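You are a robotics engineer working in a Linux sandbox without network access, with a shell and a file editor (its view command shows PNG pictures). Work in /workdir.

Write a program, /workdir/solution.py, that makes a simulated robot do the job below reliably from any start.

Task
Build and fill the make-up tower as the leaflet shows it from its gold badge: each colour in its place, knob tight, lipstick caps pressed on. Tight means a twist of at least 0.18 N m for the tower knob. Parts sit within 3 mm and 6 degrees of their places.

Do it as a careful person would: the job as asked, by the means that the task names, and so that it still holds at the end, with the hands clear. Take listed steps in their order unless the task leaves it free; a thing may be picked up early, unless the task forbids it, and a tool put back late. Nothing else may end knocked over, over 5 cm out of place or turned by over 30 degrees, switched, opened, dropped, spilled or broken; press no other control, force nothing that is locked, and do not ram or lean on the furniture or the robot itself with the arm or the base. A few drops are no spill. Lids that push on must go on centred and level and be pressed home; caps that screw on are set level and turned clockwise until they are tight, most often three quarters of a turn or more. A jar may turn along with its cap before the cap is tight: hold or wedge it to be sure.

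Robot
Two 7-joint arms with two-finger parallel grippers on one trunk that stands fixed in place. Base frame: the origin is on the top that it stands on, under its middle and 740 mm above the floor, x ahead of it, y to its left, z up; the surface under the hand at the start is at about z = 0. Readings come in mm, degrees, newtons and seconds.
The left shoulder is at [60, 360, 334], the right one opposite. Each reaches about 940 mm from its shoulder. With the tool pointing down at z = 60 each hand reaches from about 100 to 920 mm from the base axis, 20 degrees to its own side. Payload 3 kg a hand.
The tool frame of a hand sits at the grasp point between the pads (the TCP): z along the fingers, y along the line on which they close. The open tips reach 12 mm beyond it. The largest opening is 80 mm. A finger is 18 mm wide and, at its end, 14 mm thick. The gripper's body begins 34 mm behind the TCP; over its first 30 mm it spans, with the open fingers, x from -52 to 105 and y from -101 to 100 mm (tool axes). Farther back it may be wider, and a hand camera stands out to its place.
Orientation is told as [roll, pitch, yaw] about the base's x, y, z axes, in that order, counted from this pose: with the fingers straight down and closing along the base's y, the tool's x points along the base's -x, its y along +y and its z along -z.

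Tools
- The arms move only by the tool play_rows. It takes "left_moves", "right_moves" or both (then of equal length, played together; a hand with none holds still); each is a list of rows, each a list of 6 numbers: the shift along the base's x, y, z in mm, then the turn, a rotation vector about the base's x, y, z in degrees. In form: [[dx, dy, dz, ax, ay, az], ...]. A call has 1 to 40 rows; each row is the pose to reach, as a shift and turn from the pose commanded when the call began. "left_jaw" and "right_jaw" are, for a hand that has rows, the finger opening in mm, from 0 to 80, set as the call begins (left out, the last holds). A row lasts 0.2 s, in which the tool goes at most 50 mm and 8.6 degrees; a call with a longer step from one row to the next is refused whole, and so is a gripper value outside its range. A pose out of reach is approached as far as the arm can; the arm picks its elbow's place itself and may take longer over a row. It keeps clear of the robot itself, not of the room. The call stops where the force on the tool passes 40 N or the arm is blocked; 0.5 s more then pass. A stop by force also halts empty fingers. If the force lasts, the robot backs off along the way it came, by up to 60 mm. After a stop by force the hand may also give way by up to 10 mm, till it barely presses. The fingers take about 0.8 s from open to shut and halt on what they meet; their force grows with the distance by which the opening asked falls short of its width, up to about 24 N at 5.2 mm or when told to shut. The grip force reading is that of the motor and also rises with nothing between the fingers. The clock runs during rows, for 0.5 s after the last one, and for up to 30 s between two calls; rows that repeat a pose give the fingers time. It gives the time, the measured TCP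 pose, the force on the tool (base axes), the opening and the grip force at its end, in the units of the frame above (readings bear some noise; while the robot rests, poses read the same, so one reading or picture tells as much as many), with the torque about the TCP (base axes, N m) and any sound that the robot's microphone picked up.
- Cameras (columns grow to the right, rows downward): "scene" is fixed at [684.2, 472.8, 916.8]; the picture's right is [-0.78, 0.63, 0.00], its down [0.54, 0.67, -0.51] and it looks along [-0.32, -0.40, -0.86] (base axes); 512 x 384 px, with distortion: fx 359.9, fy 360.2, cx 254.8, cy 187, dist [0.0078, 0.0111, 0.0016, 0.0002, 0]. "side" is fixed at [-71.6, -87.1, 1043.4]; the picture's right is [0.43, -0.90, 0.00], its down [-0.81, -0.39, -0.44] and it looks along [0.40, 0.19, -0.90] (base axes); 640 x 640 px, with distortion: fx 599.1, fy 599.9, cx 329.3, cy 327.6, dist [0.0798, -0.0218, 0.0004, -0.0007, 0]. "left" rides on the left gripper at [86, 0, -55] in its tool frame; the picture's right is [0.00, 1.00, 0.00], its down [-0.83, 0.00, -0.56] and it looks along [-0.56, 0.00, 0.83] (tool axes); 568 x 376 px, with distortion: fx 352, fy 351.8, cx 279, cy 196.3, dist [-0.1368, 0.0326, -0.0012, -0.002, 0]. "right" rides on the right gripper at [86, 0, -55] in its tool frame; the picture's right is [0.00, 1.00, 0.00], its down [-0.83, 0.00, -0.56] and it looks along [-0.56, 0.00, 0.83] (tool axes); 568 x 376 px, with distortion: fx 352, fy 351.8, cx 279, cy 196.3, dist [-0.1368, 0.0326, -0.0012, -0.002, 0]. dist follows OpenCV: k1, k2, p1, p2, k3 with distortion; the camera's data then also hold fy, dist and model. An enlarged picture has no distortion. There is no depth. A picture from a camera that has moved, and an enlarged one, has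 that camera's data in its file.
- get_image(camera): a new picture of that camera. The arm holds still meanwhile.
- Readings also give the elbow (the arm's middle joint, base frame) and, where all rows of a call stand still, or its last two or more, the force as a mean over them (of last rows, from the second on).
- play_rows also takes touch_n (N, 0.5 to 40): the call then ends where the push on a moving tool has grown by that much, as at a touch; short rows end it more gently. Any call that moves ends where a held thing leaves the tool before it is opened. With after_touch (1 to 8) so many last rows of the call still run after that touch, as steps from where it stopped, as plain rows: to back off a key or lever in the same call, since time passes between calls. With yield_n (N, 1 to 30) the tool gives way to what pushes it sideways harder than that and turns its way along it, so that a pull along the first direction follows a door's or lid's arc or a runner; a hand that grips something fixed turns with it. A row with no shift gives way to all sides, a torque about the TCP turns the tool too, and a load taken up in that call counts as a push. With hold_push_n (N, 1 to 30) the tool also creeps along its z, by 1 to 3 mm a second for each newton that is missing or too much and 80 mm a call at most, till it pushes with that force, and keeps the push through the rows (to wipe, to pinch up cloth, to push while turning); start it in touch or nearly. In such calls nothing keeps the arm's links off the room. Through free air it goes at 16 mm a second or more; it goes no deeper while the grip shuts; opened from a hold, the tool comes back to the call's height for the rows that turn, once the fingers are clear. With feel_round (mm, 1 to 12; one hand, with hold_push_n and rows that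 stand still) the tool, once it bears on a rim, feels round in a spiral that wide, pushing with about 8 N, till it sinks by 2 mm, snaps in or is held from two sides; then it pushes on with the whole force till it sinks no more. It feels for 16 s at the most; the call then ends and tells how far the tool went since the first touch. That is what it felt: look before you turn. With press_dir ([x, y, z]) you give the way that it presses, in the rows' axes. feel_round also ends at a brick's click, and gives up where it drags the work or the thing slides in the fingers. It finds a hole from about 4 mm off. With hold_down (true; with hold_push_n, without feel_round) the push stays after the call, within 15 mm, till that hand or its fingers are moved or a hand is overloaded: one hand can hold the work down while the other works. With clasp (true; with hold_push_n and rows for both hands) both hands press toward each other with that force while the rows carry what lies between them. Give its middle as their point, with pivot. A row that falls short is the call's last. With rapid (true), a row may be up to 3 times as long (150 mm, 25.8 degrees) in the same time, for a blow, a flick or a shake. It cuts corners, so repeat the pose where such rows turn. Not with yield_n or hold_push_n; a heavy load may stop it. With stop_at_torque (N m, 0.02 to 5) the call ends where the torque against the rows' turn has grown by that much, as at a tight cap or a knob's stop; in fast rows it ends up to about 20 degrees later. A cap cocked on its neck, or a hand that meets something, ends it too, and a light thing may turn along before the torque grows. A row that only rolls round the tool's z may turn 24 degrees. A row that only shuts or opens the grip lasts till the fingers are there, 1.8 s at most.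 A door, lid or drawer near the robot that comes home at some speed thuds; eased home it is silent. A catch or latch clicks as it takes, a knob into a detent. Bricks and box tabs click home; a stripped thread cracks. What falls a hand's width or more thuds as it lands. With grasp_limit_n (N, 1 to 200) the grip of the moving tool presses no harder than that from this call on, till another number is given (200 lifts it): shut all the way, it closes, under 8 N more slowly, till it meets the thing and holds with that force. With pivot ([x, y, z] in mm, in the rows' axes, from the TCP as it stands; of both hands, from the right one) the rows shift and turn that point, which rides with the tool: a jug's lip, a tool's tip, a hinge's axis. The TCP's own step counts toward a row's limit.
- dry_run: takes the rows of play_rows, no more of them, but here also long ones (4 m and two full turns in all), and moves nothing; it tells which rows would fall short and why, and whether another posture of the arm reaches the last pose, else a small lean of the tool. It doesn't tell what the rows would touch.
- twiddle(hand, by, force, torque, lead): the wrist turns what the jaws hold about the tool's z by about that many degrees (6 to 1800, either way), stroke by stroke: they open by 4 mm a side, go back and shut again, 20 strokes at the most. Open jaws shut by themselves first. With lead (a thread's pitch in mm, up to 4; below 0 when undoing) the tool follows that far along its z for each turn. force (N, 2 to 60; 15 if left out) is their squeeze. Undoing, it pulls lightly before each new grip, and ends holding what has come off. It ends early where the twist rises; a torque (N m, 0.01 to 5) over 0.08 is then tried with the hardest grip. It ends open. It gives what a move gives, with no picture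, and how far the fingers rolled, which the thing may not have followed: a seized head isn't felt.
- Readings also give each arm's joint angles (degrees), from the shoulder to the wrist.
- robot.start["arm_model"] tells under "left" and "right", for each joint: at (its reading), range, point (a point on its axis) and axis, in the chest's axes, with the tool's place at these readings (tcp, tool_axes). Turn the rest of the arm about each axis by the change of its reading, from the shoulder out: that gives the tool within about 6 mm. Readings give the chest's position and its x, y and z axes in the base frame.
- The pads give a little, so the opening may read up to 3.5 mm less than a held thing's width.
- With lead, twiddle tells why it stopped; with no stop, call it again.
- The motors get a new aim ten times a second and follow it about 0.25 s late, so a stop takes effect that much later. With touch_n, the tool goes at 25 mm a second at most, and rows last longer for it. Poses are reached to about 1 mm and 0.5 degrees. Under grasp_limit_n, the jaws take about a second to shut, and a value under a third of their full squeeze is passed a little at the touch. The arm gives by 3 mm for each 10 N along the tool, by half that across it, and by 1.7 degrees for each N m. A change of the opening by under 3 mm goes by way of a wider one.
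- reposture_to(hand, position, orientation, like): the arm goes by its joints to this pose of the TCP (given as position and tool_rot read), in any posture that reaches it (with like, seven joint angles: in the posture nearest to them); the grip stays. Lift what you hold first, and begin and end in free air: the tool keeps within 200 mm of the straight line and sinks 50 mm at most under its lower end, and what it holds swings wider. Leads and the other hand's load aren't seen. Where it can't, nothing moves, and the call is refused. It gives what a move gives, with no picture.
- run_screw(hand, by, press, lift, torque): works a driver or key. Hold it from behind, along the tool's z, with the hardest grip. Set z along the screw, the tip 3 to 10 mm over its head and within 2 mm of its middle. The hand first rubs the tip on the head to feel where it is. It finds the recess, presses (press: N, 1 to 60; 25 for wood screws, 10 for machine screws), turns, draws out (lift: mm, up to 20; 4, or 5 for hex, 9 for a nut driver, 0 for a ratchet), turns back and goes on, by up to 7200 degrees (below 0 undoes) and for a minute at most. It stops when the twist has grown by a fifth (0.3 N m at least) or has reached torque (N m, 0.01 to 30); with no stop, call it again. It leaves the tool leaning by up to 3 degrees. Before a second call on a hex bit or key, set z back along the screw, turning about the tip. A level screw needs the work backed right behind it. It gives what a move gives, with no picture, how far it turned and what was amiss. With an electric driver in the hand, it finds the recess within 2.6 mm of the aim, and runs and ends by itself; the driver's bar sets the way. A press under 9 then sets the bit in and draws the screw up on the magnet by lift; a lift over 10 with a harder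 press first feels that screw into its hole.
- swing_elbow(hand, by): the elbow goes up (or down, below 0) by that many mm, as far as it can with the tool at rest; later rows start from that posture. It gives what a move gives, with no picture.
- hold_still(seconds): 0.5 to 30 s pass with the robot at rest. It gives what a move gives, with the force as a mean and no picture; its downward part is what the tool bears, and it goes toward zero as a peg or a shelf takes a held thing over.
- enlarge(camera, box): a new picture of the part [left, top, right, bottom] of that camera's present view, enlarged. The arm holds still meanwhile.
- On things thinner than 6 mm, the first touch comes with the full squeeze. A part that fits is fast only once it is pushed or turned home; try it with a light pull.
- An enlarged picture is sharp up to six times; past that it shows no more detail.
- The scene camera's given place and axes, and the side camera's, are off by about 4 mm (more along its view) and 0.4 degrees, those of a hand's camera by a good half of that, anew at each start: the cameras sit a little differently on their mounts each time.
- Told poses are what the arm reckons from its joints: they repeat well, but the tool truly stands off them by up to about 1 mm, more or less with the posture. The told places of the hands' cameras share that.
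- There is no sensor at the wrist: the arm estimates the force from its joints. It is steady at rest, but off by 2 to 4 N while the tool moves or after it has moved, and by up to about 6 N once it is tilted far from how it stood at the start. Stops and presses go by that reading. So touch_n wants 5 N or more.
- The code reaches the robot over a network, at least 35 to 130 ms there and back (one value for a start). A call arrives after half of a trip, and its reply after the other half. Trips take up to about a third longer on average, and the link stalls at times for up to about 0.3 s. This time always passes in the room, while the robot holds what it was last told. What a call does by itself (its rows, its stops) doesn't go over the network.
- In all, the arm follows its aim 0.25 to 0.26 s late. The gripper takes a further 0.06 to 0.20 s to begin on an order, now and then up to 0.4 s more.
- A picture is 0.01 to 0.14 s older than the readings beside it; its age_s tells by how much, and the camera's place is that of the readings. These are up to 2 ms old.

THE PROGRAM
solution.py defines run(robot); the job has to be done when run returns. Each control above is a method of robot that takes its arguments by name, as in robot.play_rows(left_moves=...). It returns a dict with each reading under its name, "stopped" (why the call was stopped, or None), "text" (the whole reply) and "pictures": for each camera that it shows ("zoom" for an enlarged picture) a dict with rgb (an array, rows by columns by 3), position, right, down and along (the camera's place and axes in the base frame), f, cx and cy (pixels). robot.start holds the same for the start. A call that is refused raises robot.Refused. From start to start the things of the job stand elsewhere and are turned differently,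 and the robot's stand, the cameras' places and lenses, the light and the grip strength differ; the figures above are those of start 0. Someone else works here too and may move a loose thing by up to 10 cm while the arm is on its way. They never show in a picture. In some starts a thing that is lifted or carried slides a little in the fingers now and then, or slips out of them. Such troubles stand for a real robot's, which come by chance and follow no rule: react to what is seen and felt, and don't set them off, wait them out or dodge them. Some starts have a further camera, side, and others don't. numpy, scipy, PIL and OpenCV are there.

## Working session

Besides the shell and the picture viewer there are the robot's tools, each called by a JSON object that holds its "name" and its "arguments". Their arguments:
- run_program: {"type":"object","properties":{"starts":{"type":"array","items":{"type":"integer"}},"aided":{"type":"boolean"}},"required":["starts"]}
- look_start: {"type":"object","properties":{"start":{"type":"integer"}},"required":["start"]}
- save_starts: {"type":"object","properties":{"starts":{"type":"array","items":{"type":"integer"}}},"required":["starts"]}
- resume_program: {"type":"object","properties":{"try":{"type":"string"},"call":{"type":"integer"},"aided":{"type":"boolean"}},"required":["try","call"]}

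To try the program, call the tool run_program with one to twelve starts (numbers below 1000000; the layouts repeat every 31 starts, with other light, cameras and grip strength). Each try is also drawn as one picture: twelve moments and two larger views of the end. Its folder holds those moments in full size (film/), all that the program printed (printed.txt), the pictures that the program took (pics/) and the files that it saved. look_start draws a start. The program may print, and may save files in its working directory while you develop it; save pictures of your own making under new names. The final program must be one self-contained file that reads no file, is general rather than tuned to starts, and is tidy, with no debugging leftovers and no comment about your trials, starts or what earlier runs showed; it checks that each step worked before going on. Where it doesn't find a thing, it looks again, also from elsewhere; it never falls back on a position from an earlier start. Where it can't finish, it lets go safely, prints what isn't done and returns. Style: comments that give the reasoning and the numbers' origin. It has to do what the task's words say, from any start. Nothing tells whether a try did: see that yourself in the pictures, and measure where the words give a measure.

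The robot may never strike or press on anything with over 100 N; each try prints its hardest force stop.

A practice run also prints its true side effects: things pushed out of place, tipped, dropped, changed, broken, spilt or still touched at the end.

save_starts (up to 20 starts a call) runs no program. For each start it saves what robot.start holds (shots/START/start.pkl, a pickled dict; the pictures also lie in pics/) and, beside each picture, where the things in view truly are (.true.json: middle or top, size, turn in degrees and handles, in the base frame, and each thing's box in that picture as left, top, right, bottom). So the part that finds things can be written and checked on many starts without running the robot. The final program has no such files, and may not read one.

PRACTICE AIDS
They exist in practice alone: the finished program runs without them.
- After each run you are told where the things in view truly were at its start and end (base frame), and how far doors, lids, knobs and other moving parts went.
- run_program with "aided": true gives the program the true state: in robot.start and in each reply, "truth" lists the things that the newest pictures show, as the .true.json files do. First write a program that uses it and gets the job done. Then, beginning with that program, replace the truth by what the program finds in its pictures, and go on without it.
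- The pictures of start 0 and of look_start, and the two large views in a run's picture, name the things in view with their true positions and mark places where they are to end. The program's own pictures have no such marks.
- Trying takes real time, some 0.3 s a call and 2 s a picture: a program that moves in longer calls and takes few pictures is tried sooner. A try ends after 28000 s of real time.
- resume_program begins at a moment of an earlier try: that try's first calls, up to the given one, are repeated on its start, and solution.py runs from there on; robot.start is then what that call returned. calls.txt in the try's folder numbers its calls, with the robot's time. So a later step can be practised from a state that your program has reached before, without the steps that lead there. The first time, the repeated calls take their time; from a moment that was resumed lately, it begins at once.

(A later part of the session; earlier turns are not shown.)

```bash
cd /workdir; cat src/c_vision.py
```

```text
# ---------------------------------------------------------------- pictures

# Red, green and blue of faces that look up, in parts of the table's grey, as measured in pictures.
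PAINTS = {"table": (0.85, 0.85, 0.85), "white": (1.6, 1.53, 1.43), "shine": (0.6, 0.6, 0.6), "pad": (0.25, 0.25, 0.25),
          "gold": (1.2, 0.93, 0.42), "fin": (1.6, 1.0, 0.94), "wood": (1.3, 0.9, 0.6), "dark wood": (0.8, 0.55, 0.4),
          "black": (0.5, 0.5, 0.5), "yellow": (1.87, 1.57, 0.6), "green": (1.13, 1.43, 1.08),
          "blue": (0.92, 1.13, 1.47), "purple": (0.8, 0.46, 0.8), "pink": (1.5, 0.9, 1.04),
          "orange": (1.55, 0.87, 0.52), "red": (1.3, 0.45, 0.46), None: (np.nan,) * 3}


def tint(colours):
    """Hue and strength of colours, whatever their brightness, as complex numbers."""
    red, green, blue = np.moveaxis(np.log(np.asarray(colours) + 0.03), -1, 0)
    return (red - blue) / 2 ** 0.5 + 1j * (red + blue - 2 * green) / 6 ** 0.5


def likeness(colours, paint):
    """From 0 to 1, how much the colours look like the paint. Shine and blur weaken a hue but keep it."""
    seen = tint(colours)
    if paint in ("white", "black"):
        return np.clip((0.25 - np.abs(seen)) / 0.1, 0, 1)
    wanted = tint(PAINTS[paint])
    seen = seen * np.conj(wanted) / abs(wanted)
    strong = np.clip(2.5 * seen.real / abs(wanted) - 0.5, 0, 1)
    return strong * np.exp(-(seen.imag / (0.03 + 0.2 * np.abs(seen))) ** 2)


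def table_grey(rgb):
    """The middle one of the colours without much hue, which is the table's."""
    sample = rgb[::4, ::4].reshape(-1, 3) + 1.0
    plain = np.abs(tint(sample)) < 0.22
    return np.median(sample[plain] if plain.any() else sample, 0)


def camera_pose(data):
    pose = shift(*data["position"])
    pose[:3, :3] = Rotation.from_matrix(np.column_stack([data["right"], data["down"], data["along"]])).as_matrix()
    return pose


class Picture:
    """One picture of a hand camera, in parts of the table's grey. `riders` are the fingers and their load."""

    def __init__(self, data, grey, camera, riders):
        self.camera, self.riders = camera, riders
        self.focal = np.array([data["f"], data.get("fy", data["f"])])
        self.centre = np.array([data["cx"], data["cy"]])
        self.lens = np.array(data.get("dist", np.zeros(5)), float)
        self.size = np.array(data["rgb"].shape[1::-1])
        self.colours = cv2.GaussianBlur((data["rgb"] / grey).astype(np.float32), (0, 0), 0.7)

    def pixels(self, points, camera=None):
        camera = self.camera if camera is None else camera
        local = (points - camera[:3, 3]) @ camera[:3, :3]
        x, y = np.moveaxis(np.clip(local[..., :2] / np.maximum(local[..., 2:], 1), -1.5, 1.5), -1, 0)
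        k1, k2, p1, p2, k3 = self.lens
        square = x * x + y * y
        radial = 1 + square * (k1 + square * (k2 + square * k3))
        bent = np.stack([x * radial + 2 * p1 * x * y + p2 * (square + 2 * x * x),
                         y * radial + 2 * p2 * x * y + p1 * (square + 2 * y * y)], -1)
        return bent * self.focal + self.centre

    def inside(self, pixels, margin=3):
        return ((pixels > margin) & (pixels < self.size - 1 - margin)).all(-1)

    def at(self, pixels, image=None):
        """The colours, or another image's values, at a table of pixels."""
        return cv2.remap(self.colours if image is None else image, pixels.astype(np.float32), None,
                         cv2.INTER_LINEAR, borderMode=cv2.BORDER_REPLICATE)

    def cover(self, solids):
        """An image that is one where the fingers or these solids are."""
        image = np.zeros(self.size[::-1], np.float32)
        for solid in [*self.riders, *solids]:
            rim = np.exp(2j * np.pi * np.arange(12) / 12) if solid.round else np.array([1 + 1j, 1 - 1j, 1j - 1, -1 - 1j])
            corners = np.c_[np.tile(np.c_[rim.real, rim.imag], (2, 1)), np.repeat([-1, 1], len(rim))] * solid.half
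            corners = carried(solid.pose, corners)
            if ((corners - self.camera[:3, 3]) @ self.camera[:3, 2] > 20).all():
                cv2.fillConvexPoly(image, cv2.convexHull(self.pixels(corners).astype(np.int32)), 1)
        return cv2.dilate(image, np.ones((5, 5)))

    def shows(self, points, others=()):
        """Which of the points are in the picture and not hidden."""
        eye = self.camera[:3, 3]
        hidden = cast(eye, unit(points - eye), [*self.riders, *others])[2] < np.linalg.norm(points - eye, axis=1)
        return self.inside(self.pixels(points)) & ~hidden


# ---------------------------------------------------------------- matching shapes to pictures

def edges(solid, eye, spacing):
    """Rows of point, direction and the way to the rounded corner, along the solid's edges."""
    def line(start, end):
        count = max(3, round(np.linalg.norm(end - start) / spacing))
        points = start + np.outer((np.arange(count) + 0.5) / count, end - start)
        return np.c_[points, np.tile(unit(end - start), (count, 1)), np.zeros((count, 3))]

    rows, (radius, _, half) = [], solid.half
    if solid.round:
        eye = carried(inverse(solid.pose), eye)
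        for wall, z in itertools.product([radius, solid.bore][:1 + bool(solid.bore)], (-half, half)):
            angles = np.linspace(0, 2 * np.pi, round(2 * np.pi * wall / spacing), endpoint=False)
            out = np.c_[np.cos(angles), np.sin(angles), 0 * angles]
            sunk = -0.29 * solid.fillet * (z > 0) * (out + [0, 0, 1])  # a quarter round's middle
            rows.append(np.c_[wall * out + [0, 0, z], np.cross([0, 0, 1], out), sunk])
        for side in (-1, 1) if np.hypot(*eye[:2]) > radius else ():
            angle = np.arctan2(eye[1], eye[0]) + side * np.arccos(radius / np.hypot(*eye[:2]))
            limb = radius * np.array([np.cos(angle), np.sin(angle), 0])
            rows.append(line(limb - [0, 0, half], limb + [0, 0, half - solid.fillet]))
    else:
        for corner, axis in itertools.product(itertools.product((-1, 1), repeat=3), range(3)):
            if corner[axis] < 0:
                start = solid.half * corner
                rows.append(line(start, start * (1 - 2 * np.eye(3)[axis])))
    rows = np.vstack(rows).reshape(-1, 3, 3) @ solid.pose[:3, :3].T
    rows[:, 0] += solid.pose[:3, 3]
    return rows


class Outline:
    """The edges of a shape that a picture should show, and the step in colour across each.

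    Looking for that very step keeps a match off shadows and off the other side of a thin wall.
    """

    def __init__(self, picture, shape, pose, others, camera=None):
        camera = picture.camera if camera is None else camera
        eye, solids = camera[:3, 3], placed(pose, shape)
        depth = np.linalg.norm(pose[:3, 3] - eye)
        spacing = max(1 + max(solid.half.max() for solid in shape) / 35, 2.5 * depth / picture.focal[0])
        rows = [edges(solid, eye, spacing) for solid in solids]
        owner = np.repeat(np.arange(len(rows)), [len(r) for r in rows])
        points, directions, sunk = np.moveaxis(np.vstack(rows), 1, 0)
        across = unit(np.cross(points - eye, directions))
        solids += [*others, *picture.riders]
        paints = np.array([PAINTS[solid.paint] for solid in solids] + [PAINTS["table"]])
        sides, own = [], []
        for side in (-0.2, 0.2):
            which, normals, far = cast(eye, unit(points + side * across - eye), solids)
            # Upright faces get about half the light, and what lies behind an edge is in its shade.
            shade = (0.55 + 0.45 * normals[:, 2].clip(0)) * np.where((which == owner) | (which < 0), 1, 0.87)
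            sides.append(paints[which] * shade[:, None])
            own.append(which == owner)
        step = np.nan_to_num(sides[1] - sides[0])
        pixels = picture.pixels(points + sunk, camera)
        along = unit(picture.pixels(points + sunk + 0.1 * directions, camera) - pixels)
        normals = along[:, ::-1] * [-1, 1]
        scale = ((picture.pixels(points + sunk + across, camera) - pixels) * normals).sum(1)
        size = np.linalg.norm(step, axis=1)
        keep = (own[0] | own[1]) & (size > 0.2) & picture.inside(pixels)
        self.picture, self.count = picture, keep.sum()
        self.points = carried(inverse(pose), (points + sunk)[keep])
        self.normals = (normals * np.sign(scale)[:, None])[keep]
        self.scale = np.abs(scale[keep])  # pixels to a mm
        # Shadows change the brightness but not the hue, so a step in hue is trusted where there is one.
        hue = step - step.mean(1, keepdims=True)
        sought = hue + (step - hue) * np.clip(1.5 - np.linalg.norm(hue, axis=1, keepdims=True) / 0.14, 0.05, 1)
        self.step = sought[keep] / (sought * step)[keep].sum(1, keepdims=True)
        self.weights = np.minimum(size[keep], 0.8)
        self.inward = np.where(own[1], 1.0, -1.0)[keep]
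        self.paints = np.array([solid.paint for solid in shape], object)[owner[keep]]

    def found(self, spots, half):
        """The steps across the edges (the last axis but one of `spots`), in parts of those expected."""
        found = ((self.picture.at(spots + half) - self.picture.at(spots - half)) * self.step).sum(-1)
        return np.where(self.paints == "shine", np.abs(found), found)  # shine may be light or dark

    def agreement(self, poses, width):
        """For each pose, the weighted sum of the steps that are found within `width` mm."""
        pixels = self.picture.pixels(self.points @ poses[:, :3, :3].transpose(0, 2, 1) + poses[:, None, :3, 3])
        half = self.normals * np.maximum(width * self.scale, 1.3)[:, None]
        return np.clip(self.found(pixels, half) / 0.5, -1, 1) @ self.weights

    def painted(self, pose, paint):
        """The likeness to the paint just inside the edges that should have it."""
        pixels = self.picture.pixels(carried(pose, self.points))
        pixels += self.normals * (self.inward * np.maximum(self.scale, 2))[:, None]
        return likeness(self.picture.at(pixels[None])[0], paint)[self.paints == paint]

    def measure(self, pixels, reach):
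        """How far from these pixels the steps lie within `reach` mm, and how sure each is."""
        span = np.maximum(reach * self.scale, 1.5)[:, None]
        offsets = np.linspace(-1, 1, 21) * span
        found = self.found(pixels + offsets.T[..., None] * self.normals, self.normals * np.maximum(span / 8, 0.8)).T
        best = (found * np.exp(-0.5 * (offsets / span) ** 2)).argmax(1)
        rows = np.arange(len(best))
        for _ in range(3):  # the nearer steps were favoured; this climbs to the chosen one's peak
            best = np.clip(best, 1, 19)
            best += np.sign(found[rows, best + 1] - found[rows, best - 1]).astype(int) * (
                np.maximum(found[rows, best + 1], found[rows, best - 1]) > found[rows, best])
        inner = np.clip(best, 1, 19)
        before, peak, after = (found[rows, inner + k] for k in (-1, 0, 1))
        fine = np.clip(0.5 * (before - after) / np.minimum(before - 2 * peak + after, -1e-6), -1, 1)
        sure = np.clip(peak / 0.2, 0, 1) ** 2 * (best == inner) * self.weights
        return offsets[rows, inner] + fine * span[:, 0] / 10, sure


def outlines(pictures, shape, pose, others):
    middle = carried(pose, [0, 0, 15])
    near = [solid for solid in others if distance(middle, solid) < 250]
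    found = [Outline(picture, shape, pose, near) for picture in pictures
             if picture.inside(picture.pixels(middle), -picture.size[0] / 4)]
    return [outline for outline in found if outline.count >= 12]


def changed(pose, frame, change):
    """The pose after a shift and turn in the frame's axes, about the frame's origin."""
    return frame @ shift(*change[:3]) @ turn(*change[3:]) @ inverse(frame) @ pose


ON_TABLE = (20, 20, 0, 0, 0, 20)  # how far a standing thing may be off: x, y, z and the turns about them


def fit(pictures, shape, pose, others=(), spread=ON_TABLE, frame=None, reaches=(3, 1.5, 0.7), camera_spread=(0,) * 6):
    """Moves a shape, and the camera on its mount if that has a spread, till the edges match.

    The spreads are the errors to be expected, in the axes of `frame` and of the camera.
    """
    frame = shift(*pose[:3, 3]) if frame is None else frame
    spread = np.r_[spread, camera_spread].astype(float)
    free, change = np.flatnonzero(spread), np.zeros(12)
    near = [solid for solid in others if distance(pose[:3, 3], solid) < 250]

    def state(change):
        return changed(pose, frame, change[:6]), shift(*change[6:9]) @ turn(*change[9:])

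    for reach in reaches:
        trials = [state(change + 0.05 * np.eye(12)[k]) for k in free]
        now, mount = state(change)
        slopes, offsets, weights = [], [], []
        for picture in pictures:
            outline = Outline(picture, shape, now, near, picture.camera @ mount)
            if outline.count < 12:
                continue
            pixels = picture.pixels(carried(now, outline.points), picture.camera @ mount)
            offset, sure = outline.measure(pixels, reach)
            moves = [picture.pixels(carried(p, outline.points), picture.camera @ m) - pixels for p, m in trials]
            # A pixel's noise and the shape's own error make one unit; neighbours err alike, so that
            # a picture counts as some twenty measurements.
            error = np.hypot(0.4, (0.15 + reach / 6) * outline.scale)
            slopes.append((np.stack(moves, 1) * outline.normals[:, None]).sum(-1) / 0.05 / error[:, None])
            offsets.append(offset / error)
            weights.append(sure * 20 / max(outline.weights.sum(), 20))
        if not slopes:
            break
        slopes, offsets, weights = np.vstack(slopes), np.concatenate(offsets), np.concatenate(weights)
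        step, prior = np.zeros(len(free)), spread[free] ** -2.0
        for tolerance in (9, 4, 2, 1.5, 1.5):
            weighted = slopes.T * weights / (1 + ((offsets - slopes @ step) / tolerance) ** 2)
            step = np.linalg.solve(weighted @ slopes + np.diag(prior), weighted @ offsets - prior * change[free])
        change[free] += step
    return state(change)


def match(pictures, shape, pose, others=(), paint=None):
    """From 0 to 1, how well the two best pictures show the shape there; None if none can tell."""
    scores = []
    for outline in outlines(pictures, shape, pose, others):
        score = outline.agreement(pose[None], 0.6)[0] / (outline.weights.sum() + 2)
        if paint:
            colour = outline.painted(pose, paint)
            score *= min(1, 1.6 * colour.mean()) if len(colour) > 5 else 0.5
        scores.append(score)
    return np.mean(sorted(scores)[-2:]) if scores else None


def search(pictures, shape, poses, radius, others=(), step=2.5):
    """Of the poses, each tried in steps within a radius, the one that fits the pictures best."""
    line = np.arange(-(radius // step), radius // step + 1) * step
    shifts = np.array([(x, y) for x in line for y in line if np.hypot(x, y) <= radius])
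    best, best_score = poses[0], -np.inf
    for pose in poses:
        trials = np.tile(pose, (len(shifts), 1, 1))
        trials[:, :2, 3] += shifts @ turn(z=heading(pose))[:2, :2].T
        seen = outlines(pictures, shape, pose, others)
        if seen:
            scores = sum(o.agreement(trials, 0.7 * step) for o in seen) / sum(o.weights.sum() + 5 for o in seen)
            if scores.max() > best_score:
                best, best_score = trials[scores.argmax()], scores.max()
    return best


def settle(pictures, shape, poses, radius, others, step=1.5, spread=ON_TABLE):
    """A search and a fit. Long edges outweigh short ones till they are matched, so it is done twice."""
    for _ in range(1 if all(solid.round for solid in shape) else 2):
        pose = search(pictures, shape, poses, radius, others, step)
        poses = [fit(pictures, shape, pose, others, spread, reaches=(1.4 * step, 1.2, 0.7))[0]]
    return poses[0]


CELL = 4.0  # of the table's map, which reaches as far as the arms do
MAP = np.stack(np.meshgrid(np.arange(-180, 900, CELL), np.arange(-900, 900, CELL), indexing="ij"), -1)


class Overview:
    """Pictures laid over each other on a map of the table, to tell where to look for a thing."""

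    def __init__(self, pictures):
        self.pictures, self.lookups = pictures, {}
        # The table is grey; the floor and the furniture round it are wood.
        plain = self.blend(lambda colours: np.abs(tint(colours)) < 0.2, 0)
        cells = cv2.findNonZero((blurred(np.nan_to_num(plain), 15) > 0.8).astype(np.uint8))
        self.table = np.zeros(MAP.shape[:2], np.uint8)
        if cells is not None:
            cv2.fillConvexPoly(self.table, cv2.convexHull(cells), 1)

    def blend(self, level, height, others=()):
        """The mean over the pictures of an image made from their colours, for each cell at that height."""
        if height not in self.lookups:
            points = np.dstack([MAP, np.full(MAP.shape[:2], height)])
            self.lookups[height] = [picture.pixels(points).astype(np.float32) for picture in self.pictures]
        total, views = np.zeros((2, *MAP.shape[:2]))
        for picture, pixels in zip(self.pictures, self.lookups[height]):
            shown = picture.inside(pixels) & (picture.at(pixels, picture.cover(others)) < 0.5)
            total += shown * picture.at(pixels, level(picture.colours).astype(np.float32))
            views += shown
        return total / np.where(views > 0, views, np.nan)

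    def spots(self, paint, height, radius, count, others):
        """The free places on the table where a patch of that paint and size stands out most."""
        def level(colours):
            bright = np.log(colours.min(-1) + 0.03)
            if paint == "black":  # a black lid may shine like the table, but its rim is always dark
                return 8 * np.clip(cv2.GaussianBlur(bright, (0, 0), 3) - bright - 0.04, 0, 0.2) * likeness(colours, paint)
            return bright if paint == "white" else likeness(colours, paint)

        levels = np.nan_to_num(self.blend(level, height, others)) * self.table
        line = np.arange(-int(radius / CELL) - 2, int(radius / CELL) + 3) * CELL / (1.2 * radius)
        dome = np.clip(1 - line ** 2 - line[:, None] ** 2, 0, 1)
        inner, outer = cv2.filter2D(levels, -1, dome / dome.sum()), blurred(levels, 5)
        # It has to stand out on seven sides of eight: a neighbour may be alike, but a line isn't a patch.
        sides = [np.roll(outer, np.round(turn(z=45 * k)[:2, 0] * (1.3 * radius + 12) / CELL).astype(int), (0, 1))
                 for k in range(8)]
        patch = inner - np.sort(sides, 0)[-2]
        peaks = np.argwhere((inner == cv2.dilate(inner, np.ones((len(line) // 2 | 1,) * 2))) & (patch > 0.015))
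        peaks = sorted(map(tuple, peaks), key=lambda cell: -patch[cell])[:80]
        points = np.array([[*MAP[cell], 10] for cell in peaks]).reshape(-1, 1, 3)
        return points[clearance(points, np.zeros(1), others) > 5, 0, :2][:count] if peaks else []

    def leaflet(self):
        """The leaflet's pose, from its foot: a straight step to white, 420 long and no longer."""
        level = self.blend(lambda colours: np.log(colours.min(-1) + 0.03), 0)
        steps = np.nan_to_num(np.clip(np.roll(level, -1, 0) - np.roll(level, 1, 0), -0.3, 0.3))
        along = np.arange(-300, 301, CELL)
        best, pose = 0, None
        for yaw in range(-30, 31):
            kernel = np.zeros((91, len(along)), np.float32)
            cells = carried(turn(z=yaw), np.c_[0 * along, along, 0 * along])[:, :2] / CELL
            rows, columns = np.round(cells + np.array(kernel.shape) // 2).astype(int).T
            kernel[rows, columns] = np.where(np.abs(along) < 210, 1, -1)
            scores = cv2.filter2D(steps, -1, kernel, borderType=cv2.BORDER_CONSTANT) * (MAP[..., 0] > 300)
            if scores.max() > best:
                best, pose = scores.max(), shift(*MAP.reshape(-1, 2)[scores.argmax()]) @ turn(z=yaw)
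        return pose if best > 10 else None

    def find(self, shape, paint, poses, others, tries=4, enough=1.0):
        """Scores and poses of the likeliest places of a shape that rests in one of these poses."""
        coloured = [solid for solid in placed(poses[0], shape) if solid.paint == paint]
        middle = np.mean([solid.pose[:3, 3] for solid in coloured], 0)
        radius = max((np.abs(solid.pose[:2, 3] - middle[:2]) + np.abs(solid.pose[:2, :3]) @ solid.half).max()
                     for solid in coloured)
        found = []
        for spot in self.spots(paint, 10 * round(middle[2] / 10), radius, tries, others):
            trials = [shift(*spot) @ pose for pose in poses]
            pictures = nearest(self.pictures, trials[0], 3)
            pose = settle(pictures, shape, trials[::2], 28 + radius / 4, others, 2.2 + radius / 60)
            if len(poses) > 1 and (match(pictures, shape, pose, others) or 0) > 0.1:
                pose = settle(pictures, shape, [shift(*pose[:2, 3]) @ rest for rest in poses], 5, others, 2.2)
            if clearance(carried(pose, [[*middle[:2], 10]]), np.zeros(1), others) > min(radius, 19) - 8:
                found.append((match(pictures, shape, pose, others, paint) or 0, pose))
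                if found[-1][0] > enough:
                    break
        return sorted(found, key=lambda item: -item[0])


def blurred(level, width):
    return cv2.GaussianBlur(level.astype(np.float32), (0, 0), width / CELL)


def nearest(pictures, pose, count):
    """The pictures that have this place nearest to their middle and not behind the fingers."""
    middle = carried(pose, [[0, 0, 15]])
    showing = [picture for picture in pictures if picture.shows(middle)[0]]
    return sorted(showing, key=lambda picture: np.linalg.norm(picture.pixels(middle) - picture.centre))[:count]
```

```bash
cd /workdir; cat src/f_job.py
```

```text
# ---------------------------------------------------------------- finding the things

class Thing:
    """Something on the table, in a hand or in the tower."""

    def __init__(self, kind, pose):
        self.kind, self.pose, self.shape = kind, pose, SHAPES[kind]
        self.seated = False

    def solids(self):
        return placed(self.pose, self.shape)


# What to look for, plain things first: each hides its part of the pictures from the later ones.
# The columns are the count, the paint, the turn after which it looks the same, and the least match.
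SOUGHT = {"tray": (1, "white", 90, 0.3), "fin rack": (1, "fin", 180, 0.25), "wooden rack": (1, "wood", 180, 0.2),
          **{colour: (1, colour, 0, 0.4) for colour in POTS[1:]},
          **{colour: (1, colour, 0, 0.12) for colour in LIPSTICKS[::-1]},
          "knob": (1, "gold", 0, 0.3), "cap": (4, "gold", 0, 0.35), "black": (1, "black", 0, 0.55),
          "fin": (4, "fin", 180, 0.25), "base": (1, "white", 90, 0.22)}
IN_RACK = [shift(0, 34 * k, 4) for k in (-1.5, -0.5, 0.5, 1.5)]
FULL_RACK = SHAPES["fin rack"] + [solid for slot in IN_RACK for solid in placed(slot, SHAPES["fin"])]
# Camera position, yaw and lean for the left hand; with their mirror images they cover the table.
VIEWS = [((440, 350, 480), 0, 34), ((400, 30, 480), 0, 24), ((230, 110, 450), 0, 38),
         ((250, 170, 430), -10, 62), ((240, 420, 450), 0, 40)]


class Scene:
    """The two hands and all that is known to be round them."""

    def __init__(self, robot):
        self.hands = [Hand(robot, name) for name in HANDS]
        self.things, self.base = [], None
        self.refused = []  # hands and poses that the robot found out of reach

    def all(self, kind):
        return [thing for thing in self.things if thing.kind == kind]

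    def others(self, *skipped):
        """The solids that stand on the table."""
        skipped = [*skipped, *[hand.load for hand in self.hands]]
        return [*POST, *[solid for hand in self.hands for solid in hand.arm.foot],
                *[solid for thing in self.things if thing not in skipped for solid in thing.solids()]]

    def other(self, hand):
        return self.hands[hand is self.hands[0]]

    # ------------------------------------------------------------ moving through free air

    def route(self, hand, goal):
        """Rows up, across and down to the goal. Across, the joints turn evenly, which keeps them in range."""
        arm, ends = hand.arm, np.array([raised(hand.aim), raised(goal)])
        home = tool_pose((380, 280 * hand.side, 380), 0)[None]
        (start, end, home), reached = arm.solve(np.r_[ends, home], np.r_[[hand.joints], arm.seeds(np.r_[ends[1:], home])])
        if not reached[1]:
            return []
        tall = POST + self.other(hand).bulk(self.other(hand).joints)
        solids, balls = self.others() + tall, hand_balls(80)
        best = None
        vias = [[]] + [[np.r_[q, (start[6] + end[6]) * share / 2 + home[6] * (1 - share)]]
                       for q in (home[:6], (start + end + home)[:6] / 3) for share in (1, 0.5)]
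        for via in vias + [[np.r_[home[:6], start[6]], np.r_[home[:6], end[6]]]]:
            knots = [start, *via, end]
            joints = np.vstack([np.linspace(a, b, 40) for a, b in zip(knots, knots[1:])])
            poses = np.array([raised(pose) for pose in arm.tool(joints)])
            centres, radii = arm.balls(arm.solve(poses[::2], joints[::2], 6, False)[0], balls)
            links = len(arm.link_balls)
            gaps = np.minimum(clearance(centres[:, links:], radii[links:], solids),
                              clearance(centres[:, 12:links], radii[12:links], tall))
            # The ends may be close to something; the way between them should be no closer.
            short = min(25, gaps[0] - 2, gaps[-1] - 2) - gaps.min()
            if best is None or short < best[0]:
                best = short, gaps.min(), poses
            if short <= 0:
                break
        if best[1] < 3:
            return []
        return [*paced([hand.aim, ends[0]]), *paced([ends[0], *best[2][1:-1], ends[1]]), *paced([ends[1], goal])]

    def go(self, hand, goal, then=()):
        """Takes the hand to the goal, if the robot can go on from there through the further poses."""
        self.park(self.other(hand))
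        rows = self.route(hand, goal)
        if not rows or then and not hand.can_follow(rows + then):
            self.refused.append((hand, [goal, *then][-1]))
            raise Trouble("out of reach")
        stopped = hand.play(rows, None if hand.load else 80)
        if stopped or np.abs(difference(hand.pose, goal)).max() > 6:
            raise Trouble(f"the {hand.name} hand didn't arrive: {stopped}")

    def park(self, hand):
        if np.abs(difference(hand.pose, hand.rest)).max() > 10:
            hand.play(self.route(hand, hand.rest))

    # ------------------------------------------------------------ looking

    def overview(self):
        pictures = {}
        for hand in self.hands:
            pictures[hand] = []
            for (x, y, z), yaw, lean in VIEWS:
                self.go(hand, camera_at((x, y * hand.side, z), yaw * hand.side, lean))
                pictures[hand].append(hand.look())
        return pictures

    def survey(self):
        pictures = self.overview()
        overview = Overview(sum(pictures.values(), []))
        leaflet = overview.leaflet()
        if leaflet is None:
            raise Trouble("the leaflet wasn't found")
        self.things.append(Thing("leaflet", leaflet))
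        found = overview.find(SHAPES["base"][:2], "white", [np.eye(4)], self.others(), 3)
        if not found or found[0][0] < SOUGHT["base"][3]:
            raise Trouble("the base wasn't found")
        self.base = Thing("base", found[0][1])
        self.things.append(self.base)
        stale = self.base.solids()
        close = [picture for hand in self.hands[::-1] for picture in self.calibrate(hand)]
        for hand in self.hands:
            for picture in pictures[hand]:
                picture.camera = picture.told @ hand.mount
        self.find_badge(close)
        self.find_missing(sum(pictures.values(), []), stale)

    def calibrate(self, hand):
        """Pictures of the base from all round tell where it is, and how the camera sits on its mount."""
        base, pictures = self.base, []
        for k, yaw in enumerate((-90, -30, 30, 90, 150, 210)):
            view = shift(*base.pose[:2, 3]) @ turn(z=yaw) @ camera_at(((-190, 0, 215), (-150, 0, 250))[k % 2], 0, 0)
            if self.costs(hand, view[None], np.zeros((1, 3)), 80)[0] < 3:
                with suppress(Trouble):
                    self.go(hand, view, [view])
                    pictures.append(hand.look())
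        others = self.others(base)
        pose = fit(pictures, base.shape[:2], base.pose, others, reaches=(8, 4, 2))[0]
        if not any(h.mount[0, 3] for h in self.hands):
            pose = search(pictures[:3], base.shape, [pose @ turn(z=yaw) for yaw in range(0, 90, 3)], 2, others, 2)
        base.pose, hand.mount = fit(pictures, base.shape, pose, others, reaches=(5, 3, 1.5, 0.7, 0.7),
                                    camera_spread=(2, 2, 2, 0.22, 0.22, 0.22))
        for picture in pictures:
            picture.camera = picture.told @ hand.mount
        note("calibrated", hand.name, len(pictures), base.pose, difference(np.eye(4), hand.mount), [match([p], base.shape, base.pose, others) for p in pictures])
        return pictures

    def find_badge(self, pictures):
        """Turns the base's frame to the badge, which is outside the rim in line with one of the fins."""
        patch = np.array([turn(z=angle)[:3, 0] * 88 + [0, 0, z] for angle in range(-7, 8, 2) for z in (8, 12, 16)])
        scores = []
        for k in range(4):
            pose, seen = self.base.pose @ turn(z=90 * k), [0]
            points = carried(pose, patch)
            for picture in pictures:
                shown = picture.shows(points, self.others())
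                if unit(picture.camera[:3, 3] - points[0]) @ pose[:3, 0] > 0.2 and shown.mean() > 0.4:
                    seen.append(likeness(picture.at(picture.pixels(points[shown])[None]), "gold").mean())
            scores.append(max(seen))
            note("badge", k, seen)
        if max(scores) < 0.2 + sorted(scores)[-2]:
            raise Trouble("the badge wasn't found")
        self.base.pose = self.base.pose @ turn(z=90 * np.argmax(scores))

    def find_missing(self, pictures, stale=()):
        overview = Overview(pictures)
        for kind, (count, paint, period, least) in SOUGHT.items():
            missing = count - len(self.all(kind))
            if not missing:
                continue
            shape = FULL_RACK if kind == "fin rack" else SHAPES[kind]
            poses = [turn(z=yaw) for yaw in range(0, period or 1, 4)]
            found = overview.find(shape, paint, poses, [*self.others(), *stale], 8 if paint in ("gold", "black") else 3)
            note(kind, [(score, pose) for score, pose in found[:missing + 1]])
            for score, pose in found:
                if score > least and len(self.all(kind)) < count and all(apart(pose, t.pose) > 15 for t in self.all(kind)):
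                    self.things.append(Thing(kind, pose))
                    if kind == "fin rack":
                        self.things += [Thing("fin", pose @ slot) for slot in IN_RACK]

    def confirm(self, thing, pictures, radius=12):
        """Brings a thing's pose up to date, and tells whether the newest picture shows it there."""
        others, (_, paint, _, least) = self.others(thing), SOUGHT[thing.kind]
        spread = (10, 10, len(pictures) > 1, 0, 0, 5)
        pose = settle(pictures, thing.shape, [thing.pose], radius, others, 1.5, spread)
        score = match(pictures[-1:], thing.shape, pose, others, paint) or 0
        note("confirm", thing.kind, difference(thing.pose, pose), score)
        if score > least:
            self.move(thing, pose)
        return score > least

    def move(self, thing, pose):
        """The tower moves as one."""
        change = pose @ inverse(thing.pose)
        for part in [t for t in self.things if t.seated] + [self.base] if thing is self.base else [thing]:
            part.pose = change @ part.pose

    # ------------------------------------------------------------ weighing ways to reach a thing

    def costs(self, hand, tools, ways, opening, skipped=None):
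        """For each tool pose, how awkward it is to come down to it along its way; inf if it can't be done."""
        costs = np.full(len(tools), np.inf)
        if not len(tools):
            return costs
        stations = np.repeat(tools[:, None], 7, 1)
        stations[..., :3, 3] += np.array([0, 10, 22, 36, 55, HOVER, HOVER])[:, None] * ways[:, None]
        stations[:, -1, 2, 3] = np.maximum(stations[:, -1, 2, 3], TRAVEL)
        balls, solids = hand_balls(opening), [TABLE, *self.others(skipped)]
        centres = balls[:, :3] @ stations[..., :3, :3].swapaxes(-1, -2) + stations[..., None, :3, 3]
        gaps = clearance(centres, balls[:, 3], solids, 12).min(1)
        free = np.flatnonzero((gaps > 0.5) & (np.linalg.norm(tools[:, :2, 3] - hand.arm.shoulder[:2], axis=1) < 900))
        if len(free):
            poses = stations[free][:, [0, -2, -1]].reshape(-1, 4, 4)
            joints, reached = hand.arm.solve(poses, hand.arm.seeds(poses), 25)
            centres, radii = hand.arm.balls(joints, balls[balls[:, 3] > 20])
            room = np.minimum(clearance(centres[:, 11:], radii[11:], self.other(hand).resting, 70) - 20,
                              clearance(centres[:, 11:], radii[11:], POST[-1:] + self.all("leaflet")[0].solids(), 50))
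            slack = np.where(reached & (room > 10), hand.arm.slack(joints), -np.inf).reshape(-1, 3).min(1)
            rolled = np.ptp(joints[:, 6].reshape(-1, 3), axis=1) > 90
            costs[free] = (10 / gaps[free] + np.maximum(20 - slack, 0) / 8 + np.where(rolled, np.inf, 0)
                           + np.maximum(40 - room.reshape(-1, 3).min(1), 0) / 15)
        return costs


# ---------------------------------------------------------------- building the tower

def grip(height, lean, x=0.0, yaw=0.0):
    """The tool pose that has the middle of the pads at this height of a thing."""
    return tool_pose((x, 0, height), yaw, lean) @ shift(z=-PAD)


LEANS = (0, 15, -15, 30, -30, 45, -45, 60)
# The grips on a thing, its width between the pads, the turns that leave it the same, and how far
# over its seat it first meets the tower.
Handling = namedtuple("Handling", "grips width turns entry")
HANDLING = {
    "fin": Handling([grip(40, lean) for lean in LEANS], 3, 2, 54),
    "tray": Handling([grip(16 + 0.1 * abs(lean), lean, SOCKET, yaw) for lean in LEANS for yaw in (90, 270, 0, 180)], 27.8, 4, 20),
    "knob": Handling([grip(27, lean) for lean in LEANS], 26, 24, 14),
    "cap": Handling([grip(23, lean) for lean in LEANS], 20.6, 24, 30),
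    **{colour: Handling([grip(29, lean) for lean in (*LEANS, 22, -22)], 39.2, 24, 5) for colour in POTS},
    **{colour: Handling([grip(29, lean) for lean in LEANS], 20, 24, 16) for colour in LIPSTICKS},
}
Visit = namedtuple("Visit", "cost hand grip way opening place")
UP = np.array([0.0, 0.0, 1.0])


class Job(Scene):

    def visits(self, hand, thing, pose, grips, picking):
        """For each grip, the best way to be at the thing, which has this pose, or None."""
        handling = HANDLING[thing.kind]
        places = np.array([turn(z=360 * k / handling.turns) for k in range(handling.turns)])
        tools = (pose @ places)[None] @ np.array(grips)[:, None]
        best = [None] * len(grips)
        for margin, slanted in ((14, False), (14, True), (8, False), (8, True)) if picking else ((4, False),):
            wanted = [k for k, visit in enumerate(best) if visit is None or visit.cost > 3]
            flat = tools[wanted].reshape(-1, 4, 4)
            ways = -flat[:, :3, 2] if slanted else np.tile(UP, (len(flat), 1))
            # From straight above, a steeply leaning hand would have the thing behind its own fingers.
            sensible = (ways[:, 2] > 0.45) & (ways[:, 2] < 0.99 if slanted else flat[:, 2, 0] < 0.6 + (not picking))
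            for other, tool in self.refused:
                sensible &= (other is not hand) | (np.abs(flat - tool)[:, :3].max(1) / [0.1, 0.1, 0.1, 8] > 1).any(1)
            costs = np.full(len(flat), np.inf)
            costs[sensible] = self.costs(hand, flat[sensible], ways[sensible], handling.width + margin, thing)
            costs += 0.3 * slanted + picking * (14 - margin) / 6 + 0.002 * np.degrees(
                Rotation.from_matrix(flat[:, :3, :3] @ (turn(z=0) @ DOWN)[:3, :3].T).magnitude()) if len(flat) else 0
            for row, k in enumerate(wanted):
                n = row * len(places) + costs.reshape(-1, len(places))[row].argmin()
                if costs[n] < (best[k].cost if best[k] else np.inf):
                    best[k] = Visit(costs[n], hand, grips[k], ways[n], handling.width + margin, places[n % len(places)])
        return best

    def plan(self, things, seat):
        """The thing to take and the visit to it; if it can be, with a grip that also serves at the seat."""
        options = []
        for hand in self.hands:
            grips = HANDLING[things[0].kind].grips
            ends = self.visits(hand, things[0], seat, grips, False)
            for thing in things:
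                for start, end in zip(self.visits(hand, thing, thing.pose, grips, True), ends):
                    if start:
                        cost = start.cost + min(end.cost if end else np.inf, 12) + slant(start.grip @ DOWN) / 15
                        options.append((cost, thing, start, end))
        if not options:
            raise Trouble("no grip was found")
        return min(options, key=lambda option: option[0])

    def set_aside(self, hand):
        """Stands the load on a free place that both hands reach, to take it anew."""
        thing = hand.load
        spots = np.array([(x, y, 10) for x in range(250, 560, 20) for y in range(-400, 401, 20)], float)
        room = clearance(spots[:, None], np.zeros(1), self.others(), 130)
        for spot in spots[np.argsort(np.hypot(spots[:, 0] - 400, spots[:, 1]) / 8 - room)[:12]]:
            visit = self.visits(hand, thing, shift(*spot[:2]), [inverse(hand.held)], False)[0]
            if visit:
                tool = shift(*spot[:2]) @ visit.place @ visit.grip
                self.go(hand, shift(z=HOVER) @ tool, [tool])
                hand.line(shift(z=12) @ tool, step=15)
                hand.line(shift(z=-3) @ tool, step=2, touch_n=6)
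                self.release(hand, visit.opening + 10)
                thing.pose = shift(*spot[:2]) @ visit.place
                return
        raise Trouble("there is no place to put it down")

    def pick(self, thing, visit):
        hand, handling = visit.hand, HANDLING[thing.kind]
        tool = lambda height=0: shift(*height * visit.way) @ thing.pose @ visit.place @ visit.grip
        self.go(hand, tool(HOVER) @ shift(y=35) if thing.kind == "fin" else tool(HOVER), [tool(HOVER / 2), tool()])
        pictures = [hand.look()]
        if not self.confirm(thing, pictures):
            raise Trouble("moved")
        hand.line(tool(52))
        pictures.append(hand.look())
        if not self.confirm(thing, pictures, 2):
            raise Trouble("moved")
        hand.jaws(visit.opening)
        if hand.line(tool(), step=5, touch_n=8):
            raise Trouble("touched")
        note("at grasp", difference(tool(), hand.pose))
        hand.jaws(0)
        note("width", hand.width, difference(tool(), hand.pose), hand.force)
        # The pads have put it in their middle.
        held = inverse(hand.pose) @ thing.pose @ visit.place
        held[1, 3] -= (held @ visit.grip)[1, 3]
        hand.load, hand.held = thing, held
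        hand.line(shift(*HOVER * visit.way) @ hand.pose, step=20)

    def see_load(self, hand):
        picture, load = hand.look(), hand.load
        pose = fit([picture], load.shape, load.pose, self.others(), (1, 0.5, 0.5, 0.5, 1.5, 0.5), hand.pose)[0]
        note("in hand", difference(hand.held, inverse(hand.pose) @ pose), match([picture], load.shape, pose, self.others(), SOUGHT[load.kind][1]))
        picture.riders += load.solids()
        return picture

    def insert(self, hand, anchor, offset, visit):
        thing, handling = hand.load, HANDLING[hand.load.kind]
        tool = lambda height, x=0: anchor.pose @ offset @ shift(x, 0, height) @ visit.place @ inverse(hand.held)
        out = 2.5 * (thing.kind == "fin")
        self.go(hand, tool(handling.entry + 50), [tool(0)])
        pictures = [self.see_load(hand)]
        if not self.confirm(anchor, pictures):
            raise Trouble("moved")
        hand.line(tool(handling.entry + 12, out))
        pictures.append(self.see_load(hand))
        self.confirm(anchor, pictures, 2)
        stages = [(handling.entry + 2, out), (18, out), (16, -0.5), (-2, 0)] if out else [(handling.entry + 2, 0), (-2, 0)]
        for height, x in stages:
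            stopped = hand.line(tool(height, x), step=2, touch_n=7)
            note("stage", height, stopped, difference(tool(0), hand.pose), hand.force, hand.width)
            if stopped:
                break
        return tool

    def release(self, hand, opening):
        thing, hand.load = hand.load, None
        hand.jaws(opening)
        hand.line(shift(z=HOVER) @ hand.pose, step=15)
        hand.jaws(80)
        return thing

    def install(self, kind, anchor, offset):
        for _ in range(8):
            try:
                hand = next((hand for hand in self.hands if hand.load), None)
                if not hand:
                    _, thing, start, end = self.plan([t for t in self.all(kind) if not t.seated], anchor.pose @ offset)
                    hand = start.hand
                    note("plan", kind, hand.name, thing.pose, slant(start.grip @ DOWN), start.cost, end and end.cost, start.opening, start.way)
                    self.pick(thing, start)
                thing = hand.load
                end = self.visits(hand, thing, anchor.pose @ offset, [inverse(hand.held)], False)[0]
                if not end:
                    note("aside")
                    self.set_aside(hand)
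                    continue
                self.insert(hand, anchor, offset, end)
                self.finish(hand, anchor)
                self.release(hand, end.opening)
                thing.pose, thing.seated = anchor.pose @ offset @ end.place, True
                picture = hand.look()
                if anchor is self.base:
                    self.confirm(anchor, [picture], 4)
                self.confirm(thing, [picture], 2)
                return thing
            except Trouble as trouble:
                note("trouble", trouble)
                if "reach" not in str(trouble):
                    raise

    def finish(self, hand, anchor):
        pass

    def build(self):
        self.survey()
        for k in range(4):
            self.install("fin", self.base, turn(z=90 * k) @ shift(FIN_MIDDLE, 0, FLOOR))
        for colour, angle in zip(POTS, (45, 225, 135, 315)):
            self.install(colour, self.base, turn(z=angle) @ shift(RING, 0, FLOOR))
        tray = self.install("tray", self.base, shift(z=DECK))


def note(*_):
    pass


def run(robot):
    Job(robot).build()
```

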